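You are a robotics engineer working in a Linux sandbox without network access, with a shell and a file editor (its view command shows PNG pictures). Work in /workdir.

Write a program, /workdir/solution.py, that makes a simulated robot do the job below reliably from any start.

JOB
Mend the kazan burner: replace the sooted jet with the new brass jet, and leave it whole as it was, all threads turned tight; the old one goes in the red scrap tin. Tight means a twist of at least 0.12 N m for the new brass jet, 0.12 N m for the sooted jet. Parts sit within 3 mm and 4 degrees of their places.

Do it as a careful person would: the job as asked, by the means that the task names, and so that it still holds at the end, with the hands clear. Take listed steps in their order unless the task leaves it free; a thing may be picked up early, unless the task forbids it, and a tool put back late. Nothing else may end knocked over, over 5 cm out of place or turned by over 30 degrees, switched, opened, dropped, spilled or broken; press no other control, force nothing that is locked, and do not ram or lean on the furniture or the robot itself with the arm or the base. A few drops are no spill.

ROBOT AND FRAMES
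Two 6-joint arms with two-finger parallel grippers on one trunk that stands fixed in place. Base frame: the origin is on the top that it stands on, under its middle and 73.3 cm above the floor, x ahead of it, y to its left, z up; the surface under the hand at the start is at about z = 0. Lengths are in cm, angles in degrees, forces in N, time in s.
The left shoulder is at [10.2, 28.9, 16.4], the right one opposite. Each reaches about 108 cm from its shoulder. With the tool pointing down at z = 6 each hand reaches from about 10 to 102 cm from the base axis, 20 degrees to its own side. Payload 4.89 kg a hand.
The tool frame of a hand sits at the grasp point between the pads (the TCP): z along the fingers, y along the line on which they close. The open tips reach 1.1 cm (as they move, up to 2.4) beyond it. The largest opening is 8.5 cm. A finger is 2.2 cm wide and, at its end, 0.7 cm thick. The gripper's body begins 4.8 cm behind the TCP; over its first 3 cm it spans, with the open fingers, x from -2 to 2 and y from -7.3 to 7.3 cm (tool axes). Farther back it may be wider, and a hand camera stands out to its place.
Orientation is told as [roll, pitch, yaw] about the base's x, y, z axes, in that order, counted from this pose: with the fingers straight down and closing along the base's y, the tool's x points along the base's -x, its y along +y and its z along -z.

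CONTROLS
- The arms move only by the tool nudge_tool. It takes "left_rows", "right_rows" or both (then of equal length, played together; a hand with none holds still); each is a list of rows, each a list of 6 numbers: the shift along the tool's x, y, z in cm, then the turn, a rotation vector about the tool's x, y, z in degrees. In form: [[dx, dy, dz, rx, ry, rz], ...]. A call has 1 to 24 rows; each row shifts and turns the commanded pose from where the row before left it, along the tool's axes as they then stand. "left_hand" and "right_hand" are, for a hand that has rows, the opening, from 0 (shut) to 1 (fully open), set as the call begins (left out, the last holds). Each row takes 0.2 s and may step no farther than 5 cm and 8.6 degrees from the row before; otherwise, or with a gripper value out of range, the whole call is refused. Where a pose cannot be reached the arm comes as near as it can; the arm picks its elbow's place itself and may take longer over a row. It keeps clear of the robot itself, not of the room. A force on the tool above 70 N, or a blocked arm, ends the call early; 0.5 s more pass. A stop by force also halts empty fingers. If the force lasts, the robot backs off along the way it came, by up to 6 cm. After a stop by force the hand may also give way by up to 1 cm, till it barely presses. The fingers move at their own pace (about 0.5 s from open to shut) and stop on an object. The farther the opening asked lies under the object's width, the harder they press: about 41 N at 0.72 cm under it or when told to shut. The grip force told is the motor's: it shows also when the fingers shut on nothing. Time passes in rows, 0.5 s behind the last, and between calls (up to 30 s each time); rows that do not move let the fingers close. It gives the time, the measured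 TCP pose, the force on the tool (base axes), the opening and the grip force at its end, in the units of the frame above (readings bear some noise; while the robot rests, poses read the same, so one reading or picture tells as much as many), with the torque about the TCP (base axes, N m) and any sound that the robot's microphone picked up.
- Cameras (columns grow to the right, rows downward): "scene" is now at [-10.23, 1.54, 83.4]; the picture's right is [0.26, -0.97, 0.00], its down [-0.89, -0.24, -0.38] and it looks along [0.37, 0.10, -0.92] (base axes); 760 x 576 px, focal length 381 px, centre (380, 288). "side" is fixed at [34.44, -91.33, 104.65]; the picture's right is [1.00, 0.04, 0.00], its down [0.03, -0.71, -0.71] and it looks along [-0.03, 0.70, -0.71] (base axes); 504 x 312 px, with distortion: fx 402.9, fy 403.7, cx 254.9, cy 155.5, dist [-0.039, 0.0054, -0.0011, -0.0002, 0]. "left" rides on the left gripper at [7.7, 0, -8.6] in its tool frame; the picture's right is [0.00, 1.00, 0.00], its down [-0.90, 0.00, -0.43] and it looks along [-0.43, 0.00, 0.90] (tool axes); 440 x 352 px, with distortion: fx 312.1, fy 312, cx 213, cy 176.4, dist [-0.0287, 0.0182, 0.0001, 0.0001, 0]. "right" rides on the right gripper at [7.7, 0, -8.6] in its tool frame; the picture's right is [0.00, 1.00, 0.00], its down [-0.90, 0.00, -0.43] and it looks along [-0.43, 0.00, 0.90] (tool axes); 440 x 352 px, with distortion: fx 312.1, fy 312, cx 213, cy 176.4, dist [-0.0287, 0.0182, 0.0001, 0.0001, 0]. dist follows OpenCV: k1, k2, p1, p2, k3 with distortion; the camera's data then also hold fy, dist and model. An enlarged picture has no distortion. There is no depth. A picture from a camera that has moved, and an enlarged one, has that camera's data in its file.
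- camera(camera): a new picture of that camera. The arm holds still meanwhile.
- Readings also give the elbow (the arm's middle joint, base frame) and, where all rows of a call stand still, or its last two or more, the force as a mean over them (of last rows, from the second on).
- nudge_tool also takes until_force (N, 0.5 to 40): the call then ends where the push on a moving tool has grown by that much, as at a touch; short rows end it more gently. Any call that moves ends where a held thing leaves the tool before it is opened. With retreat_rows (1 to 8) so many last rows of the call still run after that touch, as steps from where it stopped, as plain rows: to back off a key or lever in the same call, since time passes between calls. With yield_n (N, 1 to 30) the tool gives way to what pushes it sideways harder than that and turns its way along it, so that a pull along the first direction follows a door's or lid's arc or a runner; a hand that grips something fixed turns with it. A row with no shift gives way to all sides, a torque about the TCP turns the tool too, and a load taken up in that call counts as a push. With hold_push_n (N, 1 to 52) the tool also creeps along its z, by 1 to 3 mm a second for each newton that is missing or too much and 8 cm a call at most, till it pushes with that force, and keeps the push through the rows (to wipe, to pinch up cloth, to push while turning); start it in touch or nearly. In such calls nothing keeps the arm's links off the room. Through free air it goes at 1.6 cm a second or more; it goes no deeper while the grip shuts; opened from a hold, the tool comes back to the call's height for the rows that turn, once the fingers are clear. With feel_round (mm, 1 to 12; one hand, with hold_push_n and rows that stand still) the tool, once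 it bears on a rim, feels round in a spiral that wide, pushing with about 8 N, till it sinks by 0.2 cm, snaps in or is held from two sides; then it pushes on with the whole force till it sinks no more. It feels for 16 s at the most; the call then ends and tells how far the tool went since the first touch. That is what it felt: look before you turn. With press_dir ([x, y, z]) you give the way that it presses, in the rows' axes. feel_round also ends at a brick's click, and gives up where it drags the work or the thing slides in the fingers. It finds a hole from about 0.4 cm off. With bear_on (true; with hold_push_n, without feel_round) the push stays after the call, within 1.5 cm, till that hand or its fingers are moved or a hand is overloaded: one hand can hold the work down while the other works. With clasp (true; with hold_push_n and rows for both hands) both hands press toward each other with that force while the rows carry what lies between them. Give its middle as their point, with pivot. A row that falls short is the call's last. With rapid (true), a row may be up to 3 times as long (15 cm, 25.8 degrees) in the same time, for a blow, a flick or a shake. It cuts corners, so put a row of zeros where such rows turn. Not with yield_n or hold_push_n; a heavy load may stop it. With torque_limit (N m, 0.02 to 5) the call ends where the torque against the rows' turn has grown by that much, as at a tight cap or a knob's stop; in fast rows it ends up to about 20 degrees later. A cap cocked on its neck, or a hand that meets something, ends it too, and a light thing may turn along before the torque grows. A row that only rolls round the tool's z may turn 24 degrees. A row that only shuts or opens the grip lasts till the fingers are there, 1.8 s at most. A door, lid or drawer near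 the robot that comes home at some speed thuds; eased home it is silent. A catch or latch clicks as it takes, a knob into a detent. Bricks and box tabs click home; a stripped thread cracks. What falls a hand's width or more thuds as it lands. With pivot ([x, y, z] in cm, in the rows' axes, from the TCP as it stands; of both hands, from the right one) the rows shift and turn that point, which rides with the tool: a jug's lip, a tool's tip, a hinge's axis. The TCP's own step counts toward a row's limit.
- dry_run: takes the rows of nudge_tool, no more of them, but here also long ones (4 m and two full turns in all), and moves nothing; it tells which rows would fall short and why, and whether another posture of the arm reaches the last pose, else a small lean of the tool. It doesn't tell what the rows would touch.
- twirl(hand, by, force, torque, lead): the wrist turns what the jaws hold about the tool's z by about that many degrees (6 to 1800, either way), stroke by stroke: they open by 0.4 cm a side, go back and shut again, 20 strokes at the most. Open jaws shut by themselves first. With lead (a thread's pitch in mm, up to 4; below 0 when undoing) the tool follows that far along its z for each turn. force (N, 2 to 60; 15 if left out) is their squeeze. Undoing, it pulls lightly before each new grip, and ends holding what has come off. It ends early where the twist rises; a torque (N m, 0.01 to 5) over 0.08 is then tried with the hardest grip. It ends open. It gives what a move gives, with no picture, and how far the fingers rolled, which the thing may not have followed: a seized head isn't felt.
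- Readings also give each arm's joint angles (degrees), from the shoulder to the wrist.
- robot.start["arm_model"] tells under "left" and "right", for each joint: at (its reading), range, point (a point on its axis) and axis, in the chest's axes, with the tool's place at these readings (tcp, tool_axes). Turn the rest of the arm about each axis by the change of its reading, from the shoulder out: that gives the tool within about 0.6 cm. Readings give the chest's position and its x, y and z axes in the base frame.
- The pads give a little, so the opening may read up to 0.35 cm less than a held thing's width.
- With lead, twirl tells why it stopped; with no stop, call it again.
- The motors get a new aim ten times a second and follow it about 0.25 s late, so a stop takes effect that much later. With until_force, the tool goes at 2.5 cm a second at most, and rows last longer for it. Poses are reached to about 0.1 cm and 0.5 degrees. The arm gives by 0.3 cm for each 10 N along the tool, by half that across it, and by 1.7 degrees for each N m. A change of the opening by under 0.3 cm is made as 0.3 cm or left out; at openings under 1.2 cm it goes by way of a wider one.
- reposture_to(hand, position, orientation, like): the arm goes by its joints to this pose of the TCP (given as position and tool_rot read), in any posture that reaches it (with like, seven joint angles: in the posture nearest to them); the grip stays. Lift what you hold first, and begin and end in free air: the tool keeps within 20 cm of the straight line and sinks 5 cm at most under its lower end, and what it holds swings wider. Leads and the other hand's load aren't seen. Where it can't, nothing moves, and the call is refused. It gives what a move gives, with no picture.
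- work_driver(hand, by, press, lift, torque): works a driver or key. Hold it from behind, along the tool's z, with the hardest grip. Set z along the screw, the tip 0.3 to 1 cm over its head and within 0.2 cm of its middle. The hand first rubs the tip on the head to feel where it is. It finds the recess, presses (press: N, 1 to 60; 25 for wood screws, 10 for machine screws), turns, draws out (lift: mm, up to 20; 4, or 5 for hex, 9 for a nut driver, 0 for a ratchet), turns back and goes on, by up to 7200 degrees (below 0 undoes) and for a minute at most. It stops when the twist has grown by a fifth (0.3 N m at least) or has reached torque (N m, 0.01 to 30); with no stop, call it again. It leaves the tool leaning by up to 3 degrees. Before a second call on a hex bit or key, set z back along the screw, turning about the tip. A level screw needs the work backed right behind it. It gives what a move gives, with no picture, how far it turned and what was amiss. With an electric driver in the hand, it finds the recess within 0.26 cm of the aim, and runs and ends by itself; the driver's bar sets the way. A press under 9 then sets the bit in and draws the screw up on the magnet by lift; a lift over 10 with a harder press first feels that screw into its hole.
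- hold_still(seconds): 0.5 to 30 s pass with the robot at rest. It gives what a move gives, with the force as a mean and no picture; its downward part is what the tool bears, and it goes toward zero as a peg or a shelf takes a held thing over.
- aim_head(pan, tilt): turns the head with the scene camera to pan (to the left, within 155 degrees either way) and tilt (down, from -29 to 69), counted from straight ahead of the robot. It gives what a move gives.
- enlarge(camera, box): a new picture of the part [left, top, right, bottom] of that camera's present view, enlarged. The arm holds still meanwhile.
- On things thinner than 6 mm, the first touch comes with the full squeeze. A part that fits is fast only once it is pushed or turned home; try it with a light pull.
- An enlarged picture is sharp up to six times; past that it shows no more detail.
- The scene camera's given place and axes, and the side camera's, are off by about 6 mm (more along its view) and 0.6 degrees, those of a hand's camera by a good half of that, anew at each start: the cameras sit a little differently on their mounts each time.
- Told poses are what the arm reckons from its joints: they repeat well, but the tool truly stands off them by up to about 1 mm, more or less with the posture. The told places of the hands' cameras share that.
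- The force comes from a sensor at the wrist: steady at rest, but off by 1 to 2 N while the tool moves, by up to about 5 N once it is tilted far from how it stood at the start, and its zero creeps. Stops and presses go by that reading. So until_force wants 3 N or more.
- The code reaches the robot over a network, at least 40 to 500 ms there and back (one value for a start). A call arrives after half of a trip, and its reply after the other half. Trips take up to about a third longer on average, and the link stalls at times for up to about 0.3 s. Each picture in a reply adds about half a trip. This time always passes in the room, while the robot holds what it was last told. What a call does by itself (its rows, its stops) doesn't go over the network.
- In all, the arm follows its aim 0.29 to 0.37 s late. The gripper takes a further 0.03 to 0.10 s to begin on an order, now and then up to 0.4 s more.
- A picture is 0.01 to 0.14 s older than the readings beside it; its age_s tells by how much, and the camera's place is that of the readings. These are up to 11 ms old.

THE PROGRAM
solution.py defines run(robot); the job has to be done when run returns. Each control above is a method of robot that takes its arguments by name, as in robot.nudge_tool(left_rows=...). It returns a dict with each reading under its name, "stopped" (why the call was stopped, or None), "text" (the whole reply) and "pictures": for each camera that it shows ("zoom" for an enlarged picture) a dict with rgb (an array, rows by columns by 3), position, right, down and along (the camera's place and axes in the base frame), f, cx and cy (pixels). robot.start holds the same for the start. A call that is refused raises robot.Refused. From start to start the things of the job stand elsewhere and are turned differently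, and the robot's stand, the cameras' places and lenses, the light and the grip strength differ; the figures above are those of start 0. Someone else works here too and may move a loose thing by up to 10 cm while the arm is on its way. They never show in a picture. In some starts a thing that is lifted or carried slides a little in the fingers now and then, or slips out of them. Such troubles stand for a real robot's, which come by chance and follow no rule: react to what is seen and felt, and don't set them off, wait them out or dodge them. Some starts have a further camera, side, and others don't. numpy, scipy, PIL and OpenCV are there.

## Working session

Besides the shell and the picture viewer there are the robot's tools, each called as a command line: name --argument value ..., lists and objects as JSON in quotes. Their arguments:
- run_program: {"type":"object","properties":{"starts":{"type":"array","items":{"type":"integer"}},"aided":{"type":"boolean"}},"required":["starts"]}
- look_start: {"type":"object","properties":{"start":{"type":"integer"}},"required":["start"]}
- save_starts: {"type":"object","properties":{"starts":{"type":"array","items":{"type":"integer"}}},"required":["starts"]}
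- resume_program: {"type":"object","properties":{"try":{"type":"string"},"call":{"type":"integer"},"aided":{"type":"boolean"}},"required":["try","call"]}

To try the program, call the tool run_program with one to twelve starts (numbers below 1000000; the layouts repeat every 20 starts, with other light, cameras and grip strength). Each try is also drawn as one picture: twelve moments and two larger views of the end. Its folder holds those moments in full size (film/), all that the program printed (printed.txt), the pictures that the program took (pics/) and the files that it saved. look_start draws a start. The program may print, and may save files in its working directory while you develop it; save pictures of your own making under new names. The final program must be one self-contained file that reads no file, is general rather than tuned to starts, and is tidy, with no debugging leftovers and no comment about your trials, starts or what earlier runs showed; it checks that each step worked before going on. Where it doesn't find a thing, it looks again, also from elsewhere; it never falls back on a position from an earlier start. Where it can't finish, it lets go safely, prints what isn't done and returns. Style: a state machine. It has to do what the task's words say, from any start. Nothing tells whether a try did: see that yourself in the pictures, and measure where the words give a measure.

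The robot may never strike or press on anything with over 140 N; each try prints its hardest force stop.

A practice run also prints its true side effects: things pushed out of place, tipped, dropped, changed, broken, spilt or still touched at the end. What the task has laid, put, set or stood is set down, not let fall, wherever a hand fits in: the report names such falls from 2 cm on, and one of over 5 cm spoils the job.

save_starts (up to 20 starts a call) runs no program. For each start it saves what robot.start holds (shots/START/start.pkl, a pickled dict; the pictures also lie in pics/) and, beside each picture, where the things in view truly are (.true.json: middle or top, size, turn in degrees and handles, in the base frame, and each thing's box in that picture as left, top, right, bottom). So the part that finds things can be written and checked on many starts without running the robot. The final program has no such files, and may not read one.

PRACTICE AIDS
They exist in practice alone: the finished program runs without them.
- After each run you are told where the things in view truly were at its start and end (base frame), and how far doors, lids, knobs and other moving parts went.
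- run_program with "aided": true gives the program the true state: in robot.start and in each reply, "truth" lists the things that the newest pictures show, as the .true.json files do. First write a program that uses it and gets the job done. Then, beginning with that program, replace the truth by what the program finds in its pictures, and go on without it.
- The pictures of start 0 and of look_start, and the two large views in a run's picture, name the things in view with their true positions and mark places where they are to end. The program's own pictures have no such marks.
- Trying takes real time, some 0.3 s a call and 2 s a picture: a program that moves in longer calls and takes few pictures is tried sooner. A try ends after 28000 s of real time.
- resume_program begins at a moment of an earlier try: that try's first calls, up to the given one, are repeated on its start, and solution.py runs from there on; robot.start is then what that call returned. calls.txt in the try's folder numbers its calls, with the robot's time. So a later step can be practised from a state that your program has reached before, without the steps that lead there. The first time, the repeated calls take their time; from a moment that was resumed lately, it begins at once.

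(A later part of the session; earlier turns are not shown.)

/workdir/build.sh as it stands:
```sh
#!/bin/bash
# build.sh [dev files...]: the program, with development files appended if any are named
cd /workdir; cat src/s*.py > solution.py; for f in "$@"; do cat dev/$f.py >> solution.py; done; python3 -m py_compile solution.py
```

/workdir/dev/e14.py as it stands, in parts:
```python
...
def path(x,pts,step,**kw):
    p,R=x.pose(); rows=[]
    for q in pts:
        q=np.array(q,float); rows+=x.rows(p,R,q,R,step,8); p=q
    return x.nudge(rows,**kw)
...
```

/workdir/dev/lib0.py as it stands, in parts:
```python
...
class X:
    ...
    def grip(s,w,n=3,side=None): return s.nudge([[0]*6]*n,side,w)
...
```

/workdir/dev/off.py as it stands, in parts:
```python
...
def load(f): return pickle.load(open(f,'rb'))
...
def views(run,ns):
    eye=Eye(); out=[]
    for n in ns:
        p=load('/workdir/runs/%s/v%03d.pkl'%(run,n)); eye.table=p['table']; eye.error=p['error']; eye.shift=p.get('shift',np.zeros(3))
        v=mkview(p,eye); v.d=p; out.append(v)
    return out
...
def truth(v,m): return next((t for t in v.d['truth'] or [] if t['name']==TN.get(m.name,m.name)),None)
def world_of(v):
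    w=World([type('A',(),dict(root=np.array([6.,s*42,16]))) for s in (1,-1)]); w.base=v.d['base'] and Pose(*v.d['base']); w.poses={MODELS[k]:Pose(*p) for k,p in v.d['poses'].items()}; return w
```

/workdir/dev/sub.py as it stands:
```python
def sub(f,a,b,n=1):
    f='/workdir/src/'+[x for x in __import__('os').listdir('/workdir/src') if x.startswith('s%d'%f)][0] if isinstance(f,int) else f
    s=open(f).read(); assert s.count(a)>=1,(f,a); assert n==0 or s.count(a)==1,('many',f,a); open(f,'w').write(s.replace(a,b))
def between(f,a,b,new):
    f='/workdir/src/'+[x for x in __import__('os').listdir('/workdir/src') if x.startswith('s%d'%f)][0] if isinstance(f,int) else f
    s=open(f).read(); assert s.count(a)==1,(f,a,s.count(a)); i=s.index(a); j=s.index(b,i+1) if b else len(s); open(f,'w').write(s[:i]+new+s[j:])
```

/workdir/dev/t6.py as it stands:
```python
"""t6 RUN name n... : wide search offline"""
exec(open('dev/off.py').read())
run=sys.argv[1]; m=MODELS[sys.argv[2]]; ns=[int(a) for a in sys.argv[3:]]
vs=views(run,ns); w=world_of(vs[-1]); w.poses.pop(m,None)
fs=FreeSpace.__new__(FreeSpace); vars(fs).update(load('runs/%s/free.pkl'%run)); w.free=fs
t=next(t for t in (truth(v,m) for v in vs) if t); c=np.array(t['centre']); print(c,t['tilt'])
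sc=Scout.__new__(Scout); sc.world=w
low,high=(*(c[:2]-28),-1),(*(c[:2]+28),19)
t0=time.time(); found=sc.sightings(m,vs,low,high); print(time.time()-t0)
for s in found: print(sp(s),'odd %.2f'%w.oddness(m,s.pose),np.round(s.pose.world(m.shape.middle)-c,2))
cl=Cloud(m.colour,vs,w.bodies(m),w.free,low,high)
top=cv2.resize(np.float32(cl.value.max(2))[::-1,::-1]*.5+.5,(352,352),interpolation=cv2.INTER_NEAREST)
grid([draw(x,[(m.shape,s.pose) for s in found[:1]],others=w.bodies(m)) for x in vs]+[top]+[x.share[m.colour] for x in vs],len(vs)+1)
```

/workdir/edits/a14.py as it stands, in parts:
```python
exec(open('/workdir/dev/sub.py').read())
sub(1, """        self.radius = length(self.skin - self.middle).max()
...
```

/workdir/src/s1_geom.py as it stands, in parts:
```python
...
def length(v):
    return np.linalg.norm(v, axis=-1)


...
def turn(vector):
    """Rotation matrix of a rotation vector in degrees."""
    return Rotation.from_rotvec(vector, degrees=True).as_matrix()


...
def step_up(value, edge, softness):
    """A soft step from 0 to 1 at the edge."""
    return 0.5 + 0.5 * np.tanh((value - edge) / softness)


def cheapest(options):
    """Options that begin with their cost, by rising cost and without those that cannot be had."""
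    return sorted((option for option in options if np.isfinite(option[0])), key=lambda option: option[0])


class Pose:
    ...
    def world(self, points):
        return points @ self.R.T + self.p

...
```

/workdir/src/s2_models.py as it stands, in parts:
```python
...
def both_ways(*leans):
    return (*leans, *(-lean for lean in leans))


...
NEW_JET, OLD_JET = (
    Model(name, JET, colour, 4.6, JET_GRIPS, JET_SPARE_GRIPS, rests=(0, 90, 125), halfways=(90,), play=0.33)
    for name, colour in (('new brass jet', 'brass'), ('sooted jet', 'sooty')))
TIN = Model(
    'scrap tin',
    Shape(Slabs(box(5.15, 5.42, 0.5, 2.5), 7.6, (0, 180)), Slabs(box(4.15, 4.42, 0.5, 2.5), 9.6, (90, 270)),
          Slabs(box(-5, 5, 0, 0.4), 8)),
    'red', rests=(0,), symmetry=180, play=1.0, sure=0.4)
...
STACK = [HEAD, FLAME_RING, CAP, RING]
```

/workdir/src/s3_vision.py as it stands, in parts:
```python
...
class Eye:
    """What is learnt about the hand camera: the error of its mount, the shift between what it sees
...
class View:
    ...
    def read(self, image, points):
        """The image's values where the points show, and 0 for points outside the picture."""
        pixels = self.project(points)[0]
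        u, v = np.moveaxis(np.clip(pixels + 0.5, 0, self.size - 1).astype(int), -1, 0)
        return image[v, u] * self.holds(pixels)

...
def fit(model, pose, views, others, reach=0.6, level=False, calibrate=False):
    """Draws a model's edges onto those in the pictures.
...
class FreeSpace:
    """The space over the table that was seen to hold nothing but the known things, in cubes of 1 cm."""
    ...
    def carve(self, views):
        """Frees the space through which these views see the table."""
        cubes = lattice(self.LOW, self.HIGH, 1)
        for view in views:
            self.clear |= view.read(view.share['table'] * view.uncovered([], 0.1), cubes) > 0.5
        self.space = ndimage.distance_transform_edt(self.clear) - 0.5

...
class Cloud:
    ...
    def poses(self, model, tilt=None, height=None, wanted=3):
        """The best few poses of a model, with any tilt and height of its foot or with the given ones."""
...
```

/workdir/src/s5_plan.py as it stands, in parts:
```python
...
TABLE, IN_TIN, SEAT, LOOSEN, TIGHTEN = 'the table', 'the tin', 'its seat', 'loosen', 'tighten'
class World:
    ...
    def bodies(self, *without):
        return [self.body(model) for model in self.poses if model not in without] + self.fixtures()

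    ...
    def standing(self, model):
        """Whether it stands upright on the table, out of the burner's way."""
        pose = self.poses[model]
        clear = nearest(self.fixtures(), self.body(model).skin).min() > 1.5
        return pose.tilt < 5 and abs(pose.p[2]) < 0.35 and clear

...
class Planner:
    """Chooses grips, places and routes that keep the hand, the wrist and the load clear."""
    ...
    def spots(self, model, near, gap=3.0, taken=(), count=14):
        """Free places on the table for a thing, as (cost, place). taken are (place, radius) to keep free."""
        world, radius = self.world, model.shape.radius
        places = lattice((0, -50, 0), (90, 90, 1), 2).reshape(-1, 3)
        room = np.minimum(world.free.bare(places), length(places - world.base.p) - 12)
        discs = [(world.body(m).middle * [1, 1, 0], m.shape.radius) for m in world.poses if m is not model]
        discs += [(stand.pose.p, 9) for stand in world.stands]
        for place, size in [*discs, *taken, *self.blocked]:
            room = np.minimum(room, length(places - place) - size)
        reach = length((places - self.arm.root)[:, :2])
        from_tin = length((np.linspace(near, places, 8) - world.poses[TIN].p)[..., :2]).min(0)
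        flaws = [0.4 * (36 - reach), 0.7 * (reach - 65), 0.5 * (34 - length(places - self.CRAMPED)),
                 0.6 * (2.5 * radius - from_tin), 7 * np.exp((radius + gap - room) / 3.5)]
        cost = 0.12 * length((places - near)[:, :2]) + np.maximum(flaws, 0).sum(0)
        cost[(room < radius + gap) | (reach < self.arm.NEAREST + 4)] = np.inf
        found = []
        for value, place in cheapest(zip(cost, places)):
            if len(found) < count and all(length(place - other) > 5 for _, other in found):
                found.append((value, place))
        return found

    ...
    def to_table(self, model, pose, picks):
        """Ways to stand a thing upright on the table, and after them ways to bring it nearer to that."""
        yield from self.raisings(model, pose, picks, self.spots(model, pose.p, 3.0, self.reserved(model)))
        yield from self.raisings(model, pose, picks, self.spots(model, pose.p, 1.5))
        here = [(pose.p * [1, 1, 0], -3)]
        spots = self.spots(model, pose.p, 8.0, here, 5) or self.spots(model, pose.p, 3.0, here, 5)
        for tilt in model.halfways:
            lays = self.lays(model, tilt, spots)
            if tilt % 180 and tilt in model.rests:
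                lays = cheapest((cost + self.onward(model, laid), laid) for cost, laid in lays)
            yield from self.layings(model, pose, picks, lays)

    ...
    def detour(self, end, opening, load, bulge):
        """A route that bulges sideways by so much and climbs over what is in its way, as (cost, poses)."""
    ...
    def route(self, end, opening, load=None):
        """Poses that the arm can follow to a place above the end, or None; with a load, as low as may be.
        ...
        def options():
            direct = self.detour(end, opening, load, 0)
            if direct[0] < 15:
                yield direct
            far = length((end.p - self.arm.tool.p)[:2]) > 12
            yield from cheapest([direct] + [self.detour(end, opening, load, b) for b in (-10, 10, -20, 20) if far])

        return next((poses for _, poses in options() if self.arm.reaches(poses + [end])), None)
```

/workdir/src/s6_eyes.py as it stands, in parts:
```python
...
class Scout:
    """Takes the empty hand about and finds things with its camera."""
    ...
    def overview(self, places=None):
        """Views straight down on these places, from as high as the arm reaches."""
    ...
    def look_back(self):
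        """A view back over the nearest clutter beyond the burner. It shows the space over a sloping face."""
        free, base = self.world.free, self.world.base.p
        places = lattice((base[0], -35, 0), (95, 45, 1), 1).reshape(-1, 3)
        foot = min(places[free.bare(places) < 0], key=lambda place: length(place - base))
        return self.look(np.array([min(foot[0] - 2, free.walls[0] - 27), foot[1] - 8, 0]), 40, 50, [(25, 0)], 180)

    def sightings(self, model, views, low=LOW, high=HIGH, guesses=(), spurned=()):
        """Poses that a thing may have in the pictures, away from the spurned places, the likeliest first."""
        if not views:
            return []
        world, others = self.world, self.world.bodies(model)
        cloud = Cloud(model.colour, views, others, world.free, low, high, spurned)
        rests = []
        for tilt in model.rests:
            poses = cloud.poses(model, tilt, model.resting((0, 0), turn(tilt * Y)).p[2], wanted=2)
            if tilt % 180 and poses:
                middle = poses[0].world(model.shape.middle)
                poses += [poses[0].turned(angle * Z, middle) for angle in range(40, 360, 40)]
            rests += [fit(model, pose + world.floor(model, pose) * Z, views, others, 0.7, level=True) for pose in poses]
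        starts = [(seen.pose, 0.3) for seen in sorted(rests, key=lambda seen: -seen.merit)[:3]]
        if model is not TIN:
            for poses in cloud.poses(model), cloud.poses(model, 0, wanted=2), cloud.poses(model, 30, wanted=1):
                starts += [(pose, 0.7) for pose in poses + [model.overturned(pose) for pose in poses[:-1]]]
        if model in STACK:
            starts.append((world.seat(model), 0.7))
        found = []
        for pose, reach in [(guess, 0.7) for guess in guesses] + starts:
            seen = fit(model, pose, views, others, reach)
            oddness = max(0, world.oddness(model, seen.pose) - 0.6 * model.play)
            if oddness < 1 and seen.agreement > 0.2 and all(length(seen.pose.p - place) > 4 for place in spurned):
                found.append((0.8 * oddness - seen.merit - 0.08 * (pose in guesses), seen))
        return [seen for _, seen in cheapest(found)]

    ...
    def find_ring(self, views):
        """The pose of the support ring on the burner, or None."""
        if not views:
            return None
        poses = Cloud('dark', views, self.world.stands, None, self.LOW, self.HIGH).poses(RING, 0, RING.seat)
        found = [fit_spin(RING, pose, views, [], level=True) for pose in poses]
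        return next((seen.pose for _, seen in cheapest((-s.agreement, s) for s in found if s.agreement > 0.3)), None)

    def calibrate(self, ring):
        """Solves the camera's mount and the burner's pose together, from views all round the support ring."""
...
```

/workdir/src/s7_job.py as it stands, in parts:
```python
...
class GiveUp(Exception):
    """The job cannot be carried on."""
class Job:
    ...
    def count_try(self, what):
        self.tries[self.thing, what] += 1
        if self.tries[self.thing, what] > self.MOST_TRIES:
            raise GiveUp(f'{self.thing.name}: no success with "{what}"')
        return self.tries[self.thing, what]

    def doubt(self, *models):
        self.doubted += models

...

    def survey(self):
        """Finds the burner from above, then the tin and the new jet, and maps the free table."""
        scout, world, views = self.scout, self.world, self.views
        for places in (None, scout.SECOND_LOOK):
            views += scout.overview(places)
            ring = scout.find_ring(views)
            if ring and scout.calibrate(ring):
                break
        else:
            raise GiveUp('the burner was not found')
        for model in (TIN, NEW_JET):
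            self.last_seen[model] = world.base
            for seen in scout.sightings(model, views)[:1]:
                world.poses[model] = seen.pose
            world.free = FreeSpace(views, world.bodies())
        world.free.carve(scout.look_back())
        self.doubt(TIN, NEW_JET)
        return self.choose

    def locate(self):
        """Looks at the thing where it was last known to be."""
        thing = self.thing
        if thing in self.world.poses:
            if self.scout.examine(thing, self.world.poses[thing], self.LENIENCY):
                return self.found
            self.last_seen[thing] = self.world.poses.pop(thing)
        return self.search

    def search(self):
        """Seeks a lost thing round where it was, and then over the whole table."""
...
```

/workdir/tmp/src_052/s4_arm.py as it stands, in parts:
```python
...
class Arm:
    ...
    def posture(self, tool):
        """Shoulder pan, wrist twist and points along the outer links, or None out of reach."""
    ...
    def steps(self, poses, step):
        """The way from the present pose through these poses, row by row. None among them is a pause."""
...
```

```bash
cd /workdir; wc -l dev/t9.py dev/t10.py dev/t11.py dev/t6.py; head -30 dev/t10.py; head -24 dev/t11.py; ls runs/*/free.pkl | awk -F/ '{print $2}' | tail -50 | tr '\n' ' '; cat dev/x_survey.py
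```

```text
  28 dev/t9.py
  33 dev/t10.py
  27 dev/t11.py
  13 dev/t6.py
 101 total
exec(open('dev/off.py').read())
import re
cases=[]
for f in sorted(glob.glob('runs/04[5-9]_start*/log.txt')):
    got=set()
    for m in re.finditer(r'seen v(\d+)-(\d+) burner head \w+ \(([^)]*)\) t([\d.]+) y\S+ ag ([\d.]+).*true t(\d+)',open(f).read()):
        t=float(m.group(4)); k=round(t/30)
        if (abs(t-int(m.group(6)))<3 or t>170) and k not in got and (t>50 or len(cases)%4==0): got.add(k); cases.append((f.split('/')[1],int(m.group(2))))
data=[]
for run,n in cases:
    vs=views(run,[n-1,n]); w=world_of(vs[0]); w.poses.pop(HEAD,None)
    fs=FreeSpace.__new__(FreeSpace); vars(fs).update(load('runs/%s/free.pkl'%run)); w.free=fs
    sc=Scout.__new__(Scout); sc.world=w; c=vs[0].camera.p; 
    line=re.search(r'seen v\d+-%d burner head \w+ \(([^)]*)\)'%n,open('runs/%s/log.txt'%run).read()); c=np.array(line.group(1).split(),float)
    s=sc.sightings(HEAD,vs,c-13,c+13)
    if s: data.append((vs,s[0].pose,w.bodies(HEAD)))
print([round(d[1].tilt) for d in data])
def ev(c,zr,rr,zb,ro=5.58,rt=2.7):
    m=Model('h',Shape(Turned([(1.97,0),(rt,0),(rt,c),(rr,zr),(ro,zb),(ro-.04,7.8),(5.25,7.8),(5.1,7),(1.97,7)])),'grey')
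    r=np.array([fit(m,p,vs,o,.25)[1:] for vs,p,o in data]); return r
print('old',ev(6.2,6.2,5.4,6.6).mean(0))
x=[5.5,6.5,5.4,6.7,5.58,2.7]; best=ev(*x).sum(1).mean()
for it in range(2):
    for k,st in enumerate((.25,.12,.2,.1,.05,.04)):
        for sg in (1,-1):
            while True:
                y=list(x); y[k]+=sg*st
                if y[1]>y[3] or y[2]>y[4]: break
                v=ev(*y).sum(1).mean()
                if v>best+.002: best,x=v,y
"""regression: close sightings of things that did not lie upright, and wide ones after drops"""
exec(open('dev/off.py').read())
import re,multiprocessing as mp
cases=[]
for f in sorted(glob.glob('runs/0[45][179]_start*/log.txt')):
    L=open(f).read(); got=set()
    if '/04'in f and not re.search('04[79]',f): continue
    for k in re.finditer(r'seen v(\d+)-(\d+) ([a-z ]+) (True|False) .*true t(\d+)',L):
        key=(k[3],k[5])
        if k[3] not in('scrap tin','new brass jet') and int(k[5])>1 and key not in got:
            got.add(key); cases.append((f.split('/')[1],k[3],[int(k[1]),int(k[1])+1]))
cases+=[('051_start32','flame cap',[19,20,21]),('051_start32','flame cap',[32,33,34,35,36,37,38])]
def one(c):
    run,name,ns=c; m=MODELS[name]; vs=views(run,ns); w=world_of(vs[0]); w.poses.pop(m,None); t=next((truth(v,m) for v in vs if truth(v,m)),None)
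    if not t: return None
    fs=FreeSpace.__new__(FreeSpace); vars(fs).update(load('runs/%s/free.pkl'%run)); w.free=fs
    sc=Scout.__new__(Scout); sc.world=w; x=np.array(t['centre']); r=m.shape.radius+3
    box=(x-r,x+r) if len(ns)==2 else ((*(x[:2]-28),-1),(*(x[:2]+28),19))
    t0=time.time(); s=sc.sightings(m,vs,*box); t0=time.time()-t0
    if not s: return run,name,ns,t['tilt'],None,t0
    p=s[0].pose; dt=abs(p.tilt-t['tilt']); dt=min(dt,abs(180-p.tilt-t['tilt'])) if m.reversible else dt
    ok=bool(length(p.world(m.shape.middle)-x)<.6 and dt<8)
    return run,name,ns,t['tilt'],ok or '%s'%sp(s[0]),t0
R=[r for r in mp.Pool(4).map(one,cases) if r]
045_start5 045_start7 045_start9 046_start11 047_start0 047_start10 047_start12 047_start13 047_start16 047_start18 047_start21 047_start22 047_start31 047_start34 047_start6 047_start8 049_start10 049_start16 049_start21 049_start23 049_start27 049_start29 049_start32 049_start34 049_start35 049_start37 049_start39 049_start45 051_start27 051_start32 051_start40 051_start41 051_start42 051_start43 051_start44 051_start46 051_start48 051_start51 051_start53 051_start58 054_start100 054_start103 054_start105 054_start106 054_start109 054_start110 054_start111 054_start112 054_start113 054_start5 
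Job.choose = lambda job: None
```

```bash
cd /workdir; cat > dev/t12.py <<'E'
"""offline: the new jet's carries in each layout, with the heights of their routes"""
exec(open('/workdir/dev/off.py').read())
import multiprocessing as mp,os
start=load('/workdir/shots/0/start.pkl')
class FakeArm(Arm):
    tool=None
    def reaches(s,poses): return all(s.posture(p) is not None for p in poses if p is not None)
class R: pass
R.start=start
lay={}
for f in sorted(glob.glob('/workdir/runs/0[45]*/free.pkl')):
    run=f.split('/')[-2]
    if run[:3]>='047' and run!='054_start111' and run[:3]!='053': lay[int(run.split('start')[1])%20]=run
def one(k):
    run=lay[k]; v=next(v for v in (views(run,[n])[0] for n in range(11,30)) if v.d['thing']=='new brass jet')
    w=world_of(v); fs=FreeSpace.__new__(FreeSpace); vars(fs).update(load('/workdir/runs/%s/free.pkl'%run)); w.free=fs
    arm=FakeArm(R,'left'); pl=Planner(arm,w); out='%2d base %s jet %s'%(k,w.base.p[:2].round(),w.poses[NEW_JET].p[:2].round()); tot=0; t=time.time()
    for step in range(5):
        goal=SEAT if w.standing(NEW_JET) else TABLE
        if goal==SEAT:
            for m in (*STACK,OLD_JET): w.poses.pop(m)
        way=pl.way(NEW_JET,goal)
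        if not way: out+=' NONE'; break
        arm.tool=way.pick; r=pl.route(way.place,way.grip.width,(NEW_JET,way.grip))
        if not r: out+=' NOROUTE'; break
        st=arm.steps(r,1.8); z=np.array([p.p[2] for p in st]); tot+=(z>8).sum()
        out+=' | %s t%.0f top %.0f n%d/%d'%(way.target.p[:2].round(),way.target.tilt,z.max(),(z>8).sum(),len(z))
        w.poses[NEW_JET]=way.target
        if goal==SEAT: break
    return out+' %.0fs'%(time.time()-t),tot
res=mp.Pool(4).map(one,sorted(lay))
for o,_ in res: print(o)
print(sum(t for _,t in res))
E
export OMP_NUM_THREADS=1 OPENBLAS_NUM_THREADS=1; timeout 550 python3 dev/t12.py
```

```text
 0 base [37. 15.] jet [20. -1.] | [40. -4.] t0 top 7 n0/21 | [37. 15.] t0 top 11 n15/22 8s
 1 base [37. 15.] jet [25.  1.] | [43. 47.] t90 top 19 n29/53 | [66. 44.] t0 top 5 n0/20 | [37. 15.] t0 top 11 n17/53 25s
 2 base [37. 15.] jet [28. -4.] | [56. 42.] t90 top 19 n32/52 | [68. 38.] t0 top 5 n0/39 | [37. 15.] t0 top 10 n9/50 25s
 3 base [37.  5.] jet [ 24. -27.] | [ 18. -22.] t0 top 5 n0/11 | [37.  5.] t0 top 15 n18/47 7s
 4 base [37.  5.] jet [ 40. -10.] | [49. 37.] t90 top 20 n30/56 | [42. 46.] t0 top 5 n0/19 | [37.  5.] t0 top 10 n7/37 25s
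 5 base [37. 15.] jet [13.  6.] | [51. 45.] t90 top 19 n35/59 | [68. 42.] t0 top 5 n0/31 | [37. 15.] t0 top 10 n9/52 25s
 6 base [32. 10.] jet [31. -9.] | [ 36. -14.] t0 top 5 n0/11 | [32. 10.] t0 top 14 n18/28 7s
 7 base [32. 10.] jet [ 32. -21.] NONE 2s
 8 base [37. 15.] jet [22. 11.] | [40. 46.] t90 top 15 n22/42 | [68. 50.] t0 top 5 n0/20 | [37. 15.] t0 top 10 n8/52 24s
 9 base [32. 10.] jet [ 9. -4.] | [36. 62.] t0 top 16 n41/76 | [32. 10.] t0 top 10 n12/44 16s
10 base [32. 10.] jet [25. -3.] | [50. 34.] t90 top 20 n34/50 | [58. 36.] t0 top 5 n0/31 | [32. 10.] t0 top 12 n16/48 22s
11 base [32. 10.] jet [13.  4.] | [42. 38.] t90 top 16 n26/47 | [56. 64.] t0 top 5 n0/22 | [32. 10.] t0 top 10 n8/51 26s
12 base [32. 10.] jet [ 15. -10.] | [49. 39.] t90 top 19 n29/59 | [48. 44.] t0 top 5 n0/19 | [32. 10.] t0 top 10 n8/34 21s
13 base [37. 15.] jet [16. -6.] | [42. 44.] t90 top 11 n14/53 | [38. 68.] t0 top 5 n0/19 | [37. 15.] t0 top 10 n8/42 27s
14 base [32. 10.] jet [ 25. -11.] | [ 34. -14.] t90 top 5 n0/12 | [62. 24.] t0 top 20 n37/67 | [32. 10.] t0 top 10 n8/45 18s
15 base [32. 10.] jet [ 32. -10.] | [45. 39.] t90 top 20 n44/58 NOROUTE 15s
16 base [32. 10.] jet [16. -2.] | [49. 39.] t90 top 19 n29/53 | [48. 42.] t0 top 5 n0/35 | [32. 10.] t0 top 10 n8/33 23s
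17 base [37. 15.] jet [21. -3.] | [56. 42.] t90 top 12 n21/51 | [58. 46.] t0 top 5 n0/31 | [37. 15.] t0 top 10 n8/36 16s
18 base [37. 15.] jet [ 21. -10.] | [53. 43.] t90 top 19 n32/60 | [52. 48.] t0 top 5 n0/35 | [37. 15.] t0 top 10 n8/33 13s
19 base [32. 10.] jet [42. -7.] | [ 44. -10.] t0 top 5 n0/25 | [32. 10.] t0 top 11 n15/35 3s
655
```

```bash
cd /workdir; cp -r src tmp/src_054; cat > edits/a15.py <<'E'
exec(open('/workdir/dev/sub.py').read())
sub(5, """        from_tin = length((np.linspace(near, places, 8) - world.poses[TIN].p)[..., :2]).min(0)
        flaws = [0.4 * (36 - reach), 0.7 * (reach - 65), 0.5 * (34 - length(places - self.CRAMPED)),
                 0.6 * (2.5 * radius - from_tin), 7 * np.exp((radius + gap - room) / 3.5)]
""", """        from_tin, from_burner = (length((np.linspace(near, places, 12) - pose.p)[..., :2]).min(0)
                                 for pose in (world.poses[TIN], world.base))
        flaws = [0.4 * (36 - reach), 0.7 * (reach - 65), 0.5 * (34 - length(places - self.CRAMPED)),
                 0.6 * (2.5 * radius - from_tin), 7 * np.exp((radius + gap - room) / 3.5),
                 8 * step_up(-from_burner, 2 - min(18, length((near - world.base.p)[:2])), 1.5)]
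""")
sub(5, """        spots = self.spots(model, pose.p, 8.0, here, 5) or self.spots(model, pose.p, 3.0, here, 5)
""", """        spots = self.spots(model, pose.p, 8.0, here, 4) + self.spots(model, pose.p, 3.0, here, 4)
""")
E
python3 edits/a15.py; sed -i "s/v=next(v for v in (views(run,\[n\])\[0\] for n in range(11,30)) if v.d\['thing'\]=='new brass jet')/n=next(n for n in range(11,30) if views(run,[n])[0].d['thing']=='new brass jet'); vs=views(run,[n,n+1]); v=vs[0]/; s/^    arm=FakeArm(R,'left'); pl=Planner/    sc=Scout.__new__(Scout); sc.world=w; sc.look=lambda *a: list(vs); sc.examine(NEW_JET,w.poses[NEW_JET],.13)\n&/" dev/t12.py; export OMP_NUM_THREADS=1 OPENBLAS_NUM_THREADS=1; timeout 550 python3 dev/t12.py
```

```text
 0 base [37. 15.] jet [20. -1.] | [23.  3.] t90 top 7 n0/19 | [22.  2.] t0 top 5 n0/19 | [37. 15.] t0 top 10 n8/30 23s
 1 base [37. 15.] jet [25.  2.] | [24.  0.] t0 top 5 n0/31 | [37. 15.] t0 top 11 n14/32 6s
 2 base [37. 15.] jet [29. -4.] | [30. -2.] t0 top 5 n0/19 | [37. 15.] t0 top 11 n16/22 6s
 3 base [37.  5.] jet [ 25. -26.] | [ 32. -16.] t90 top 5 n0/14 | [ 32. -18.] t0 top 5 n0/35 | [37.  5.] t0 top 10 n8/25 22s
 4 base [37.  5.] jet [ 40. -11.] | [ 36. -16.] t90 top 5 n0/17 | [ 34. -16.] t0 top 5 n0/35 | [37.  5.] t0 top 10 n8/22 22s
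 5 base [37. 15.] jet [13.  3.] | [34. 62.] t90 top 17 n24/61 | [38. 60.] t0 top 5 n0/35 | [37. 15.] t0 top 10 n8/38 26s
 6 base [32. 10.] jet [ 31. -10.] | [ 39. -13.] t90 top 5 n0/16 | [ 38. -14.] t0 top 5 n0/25 | [32. 10.] t0 top 15 n19/28 21s
 7 base [32. 10.] jet [ 33. -21.] | [60. 16.] t90 top 20 n35/60 | [64. 18.] t0 top 5 n0/39 | [32. 10.] t0 top 11 n12/31 26s
 8 base [37. 15.] jet [22. 11.] | [21.  1.] t90 top 5 n0/13 | [22.  0.] t0 top 5 n0/18 | [37. 15.] t0 top 11 n15/33 21s
 9 base [32. 10.] jet [ 8. -4.] | [ 34. -22.] t90 top 16 n11/37 | [ 32. -22.] t0 top 5 n0/39 | [32. 10.] t0 top 11 n15/30 24s
10 base [32. 10.] jet [25. -3.] | [50. 34.] t90 top 20 n36/52 | [58. 36.] t0 top 5 n0/31 | [32. 10.] t0 top 12 n16/48 31s
11 base [32. 10.] jet [13.  4.] | [ 34. -18.] t90 top 10 n10/31 | [ 34. -16.] t0 top 5 n0/39 | [32. 10.] t0 top 11 n14/26 20s
12 base [32. 10.] jet [ 15. -10.] | [ 32. -24.] t0 top 5 n0/39 | [32. 10.] t0 top 11 n14/31 7s
13 base [37. 15.] jet [15. -7.] | [22.  0.] t0 top 5 n0/19 | [37. 15.] t0 top 11 n15/33 6s
14 base [32. 10.] jet [ 26. -13.] | [ 34. -18.] t90 top 5 n0/13 | [ 28. -20.] t0 top 5 n0/35 | [32. 10.] t0 top 11 n14/29 21s
15 base [32. 10.] jet [32. -7.] | [ 34. -12.] t0 top 5 n0/39 | [32. 10.] t0 top 11 n14/23 5s
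16 base [32. 10.] jet [16. -2.] | [ 34. -22.] t90 top 7 n0/26 | [ 38. -16.] t0 top 5 n0/39 | [32. 10.] t0 top 15 n18/29 16s
17 base [37. 15.] jet [21. -3.] | [45. -7.] t90 top 7 n0/24 | [44. -8.] t0 top 5 n0/25 | [37. 15.] t0 top 16 n20/29 11s
18 base [37. 15.] jet [ 21. -10.] | [ 28. -20.] t90 top 5 n0/13 | [ 28. -20.] t0 top 5 n0/35 | [37. 15.] t0 top 10 n7/32 10s
19 base [32. 10.] jet [42. -7.] | [ 44. -10.] t0 top 5 n0/25 | [32. 10.] t0 top 11 n16/35 3s
387
```

```bash
cd /workdir; cat > edits/a16.py <<'E'
exec(open('/workdir/dev/sub.py').read())
sub(5, """            far = length((end.p - self.arm.tool.p)[:2]) > 12
            yield from cheapest([direct] + [self.detour(end, opening, load, b) for b in (-10, 10, -20, 20) if far])
""", """            bulges = both_ways(5, 10, 20) if length((end.p - self.arm.tool.p)[:2]) > 12 else ()
            yield from cheapest([direct] + [self.detour(end, opening, load, bulge) for bulge in bulges])
""")
sub(5, '''        """Free places on the table for a thing, as (cost, place). taken are (place, radius) to keep free."""
''', '''        """Free places on the table for a thing, as (cost, place). taken are (place, radius) to keep free.

        Places are dearer where the way to them passes the tin, or climbs over the burner.
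        """
''')
sub(6, "            seen = fit(model, pose, views, others, reach)\n", "            seen = fit(model, pose, views, others, reach, level=model is TIN)\n")
between(7, "    def survey(self):", "    def locate(self):", '''    def survey(self):
        """Finds the burner from above."""
        scout = self.scout
        for places in (None, scout.SECOND_LOOK):
            self.views += scout.overview(places)
            ring = scout.find_ring(self.views)
            if ring and scout.calibrate(ring):
                return self.map_table
        raise GiveUp('the burner was not found')

    def map_table(self):
        """Finds the tin and the new jet from above, and maps the table that is free of unknown things."""
        scout, world, views = self.scout, self.world, self.views
        self.thing = TIN
        while not (tins := scout.sightings(TIN, views)):
            self.count_try('search')
            views = scout.overview() + scout.overview(scout.SECOND_LOOK)
            self.views = self.views + views
        world.poses[TIN] = tins[0].pose
        world.free = FreeSpace(self.views, world.bodies())
        self.last_seen[NEW_JET] = world.base
        for seen in scout.sightings(NEW_JET, views)[:1]:
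            world.poses[NEW_JET] = seen.pose
            world.free = FreeSpace(self.views, world.bodies())
        world.free.carve(scout.look_back())
        self.doubt(TIN, NEW_JET)
        return self.choose

''')
E
cat dev/sub.py; python3 edits/a16.py; ./build.sh; sed -n '/def survey/,/def search/p' src/s7_job.py; cat > tmp/q.py <<'E'
exec(open('/workdir/dev/off.py').read())
import re,multiprocessing as mp
def one(f):
    run=f.split('/')[-2]; out=run
    allv=views(run,range(0,12)); cal=[k for k,v in enumerate(allv) if v.d['base'] and len(v.d['poses'])==1]
    e=allv[cal[-1]+1]; w=world_of(e); eye=Eye(); eye.table=e.d['table']; eye.error=e.d['error']
    vs=allv[:cal[0]]; right=Eye(); right.table=vs[0].d['table']
    for k,v in enumerate(vs): v.eye=right if k<2 else eye
    w.poses.pop(NEW_JET,None); w.poses.pop(TIN,None); sc=Scout.__new__(Scout); sc.world=w
    s=sc.sightings(TIN,vs); out+=' first %s'%(s and '%.2f'%s[0].agreement)
    if not os.path.exists('/workdir/runs/%s/free.pkl'%run): return out
    fs=FreeSpace.__new__(FreeSpace); vars(fs).update(load('/workdir/runs/%s/free.pkl'%run))
    for m in re.finditer(r'seen v(\d+)-(\d+) scrap tin True',open(f).read()):
        vs=views(run,[int(m[2])-1,int(m[2])]); w=world_of(vs[0]); w.free=fs; sc.world=w; t=truth(vs[0],TIN) or truth(vs[1],TIN)
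        if not t: continue
        p=Pose(np.array(t['centre'])*[1,1,0],turn(t['yaw']*Z)); s=sc.sightings(TIN,vs,p.p-10,p.p+10,[p])
        out+=' %s'%(s and '%.2f(%.1f)'%(s[0].agreement,length(s[0].pose.p-p.p)))
    return out
import os
for o in mp.Pool(4).map(one,sorted(glob.glob('/workdir/runs/05[134]_*/log.txt'))): print(o)
E
export OMP_NUM_THREADS=1 OPENBLAS_NUM_THREADS=1; timeout 500 python3 tmp/q.py
```

```text
def sub(f,a,b,n=1):
    f='/workdir/src/'+[x for x in __import__('os').listdir('/workdir/src') if x.startswith('s%d'%f)][0] if isinstance(f,int) else f
    s=open(f).read(); assert s.count(a)>=1,(f,a); assert n==0 or s.count(a)==1,('many',f,a); open(f,'w').write(s.replace(a,b))
def between(f,a,b,new):
    f='/workdir/src/'+[x for x in __import__('os').listdir('/workdir/src') if x.startswith('s%d'%f)][0] if isinstance(f,int) else f
    s=open(f).read(); assert s.count(a)==1,(f,a,s.count(a)); i=s.index(a); j=s.index(b,i+1) if b else len(s); open(f,'w').write(s[:i]+new+s[j:])
    def survey(self):
        """Finds the burner from above."""
        scout = self.scout
        for places in (None, scout.SECOND_LOOK):
            self.views += scout.overview(places)
            ring = scout.find_ring(self.views)
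            if ring and scout.calibrate(ring):
                return self.map_table
        raise GiveUp('the burner was not found')

    def map_table(self):
        """Finds the tin and the new jet from above, and maps the table that is free of unknown things."""
        scout, world, views = self.scout, self.world, self.views
        self.thing = TIN
        while not (tins := scout.sightings(TIN, views)):
            self.count_try('search')
            views = scout.overview() + scout.overview(scout.SECOND_LOOK)
            self.views = self.views + views
        world.poses[TIN] = tins[0].pose
        world.free = FreeSpace(self.views, world.bodies())
        self.last_seen[NEW_JET] = world.base
        for seen in scout.sightings(NEW_JET, views)[:1]:
            world.poses[NEW_JET] = seen.pose
            world.free = FreeSpace(self.views, world.bodies())
        world.free.carve(scout.look_back())
        self.doubt(TIN, NEW_JET)
        return self.choose

    def locate(self):
        """Looks at the thing where it was last known to be."""
        thing = self.thing
        if thing in self.world.poses:
            if self.scout.examine(thing, self.world.poses[thing], self.LENIENCY):
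                return self.found
            self.last_seen[thing] = self.world.poses.pop(thing)
        return self.search

    def search(self):
051_start27 first 0.48 0.61(0.1) 0.66(0.1) 0.64(0.1)
051_start32 first 0.52 0.60(0.1)
051_start40 first 0.52 0.59(0.1) 0.70(0.1) 0.67(0.0)
051_start41 first 0.54 0.61(0.1) 0.66(0.1) 0.61(0.1)
051_start42 first 0.53 0.61(0.0) 0.61(0.0) 0.63(0.0)
051_start43 first 0.55 0.58(0.2) 0.63(0.2) 0.64(0.0)
051_start44 first 0.59 0.60(0.1) 0.62(0.1) 0.63(0.0)
051_start46 first 0.56 0.63(0.2) 0.65(0.2) 0.63(0.1)
051_start48 first 0.43 0.62(0.1) 0.63(0.2) 0.68(0.2) 0.68(0.2) 0.59(0.2) 0.59(0.2) 0.61(0.2)
051_start51 first 0.45 0.64(0.2) 0.73(0.2) 0.71(0.0)
051_start53 first 0.55 0.68(0.2) 0.71(0.1) 0.72(0.1) 0.65(0.0)
051_start58 first 0.41 0.70(0.1)
053_start0 first 0.55
053_start3 first 0.49
053_start5 first 0.49
053_start6 first 0.59
054_start100 first 0.55 0.55(0.1) 0.67(0.2) 0.64(0.1)
054_start103 first 0.54 0.60(0.1) 0.70(0.1) 0.70(0.1)
054_start105 first 0.57 0.58(0.0) 0.57(0.0) 0.62(0.1)
054_start106 first 0.53 0.65(0.1) 0.64(0.1) 0.64(0.1)
054_start109 first 0.58 0.61(0.2) 0.71(0.2) 0.71(0.1)
054_start110 first 0.51 0.55(0.2)
054_start111 first 0.35
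054_start112 first 0.55 0.58(0.1) 0.66(0.2) 0.65(0.0)
054_start113 first 0.53 0.58(0.2) 0.69(0.2) 0.59(0.1)
054_start5 first 0.46 0.63(0.1) 0.61(0.1) 0.61(0.0)
```

```bash
cd /workdir; ./build.sh hook
```

```text
(no output)
```

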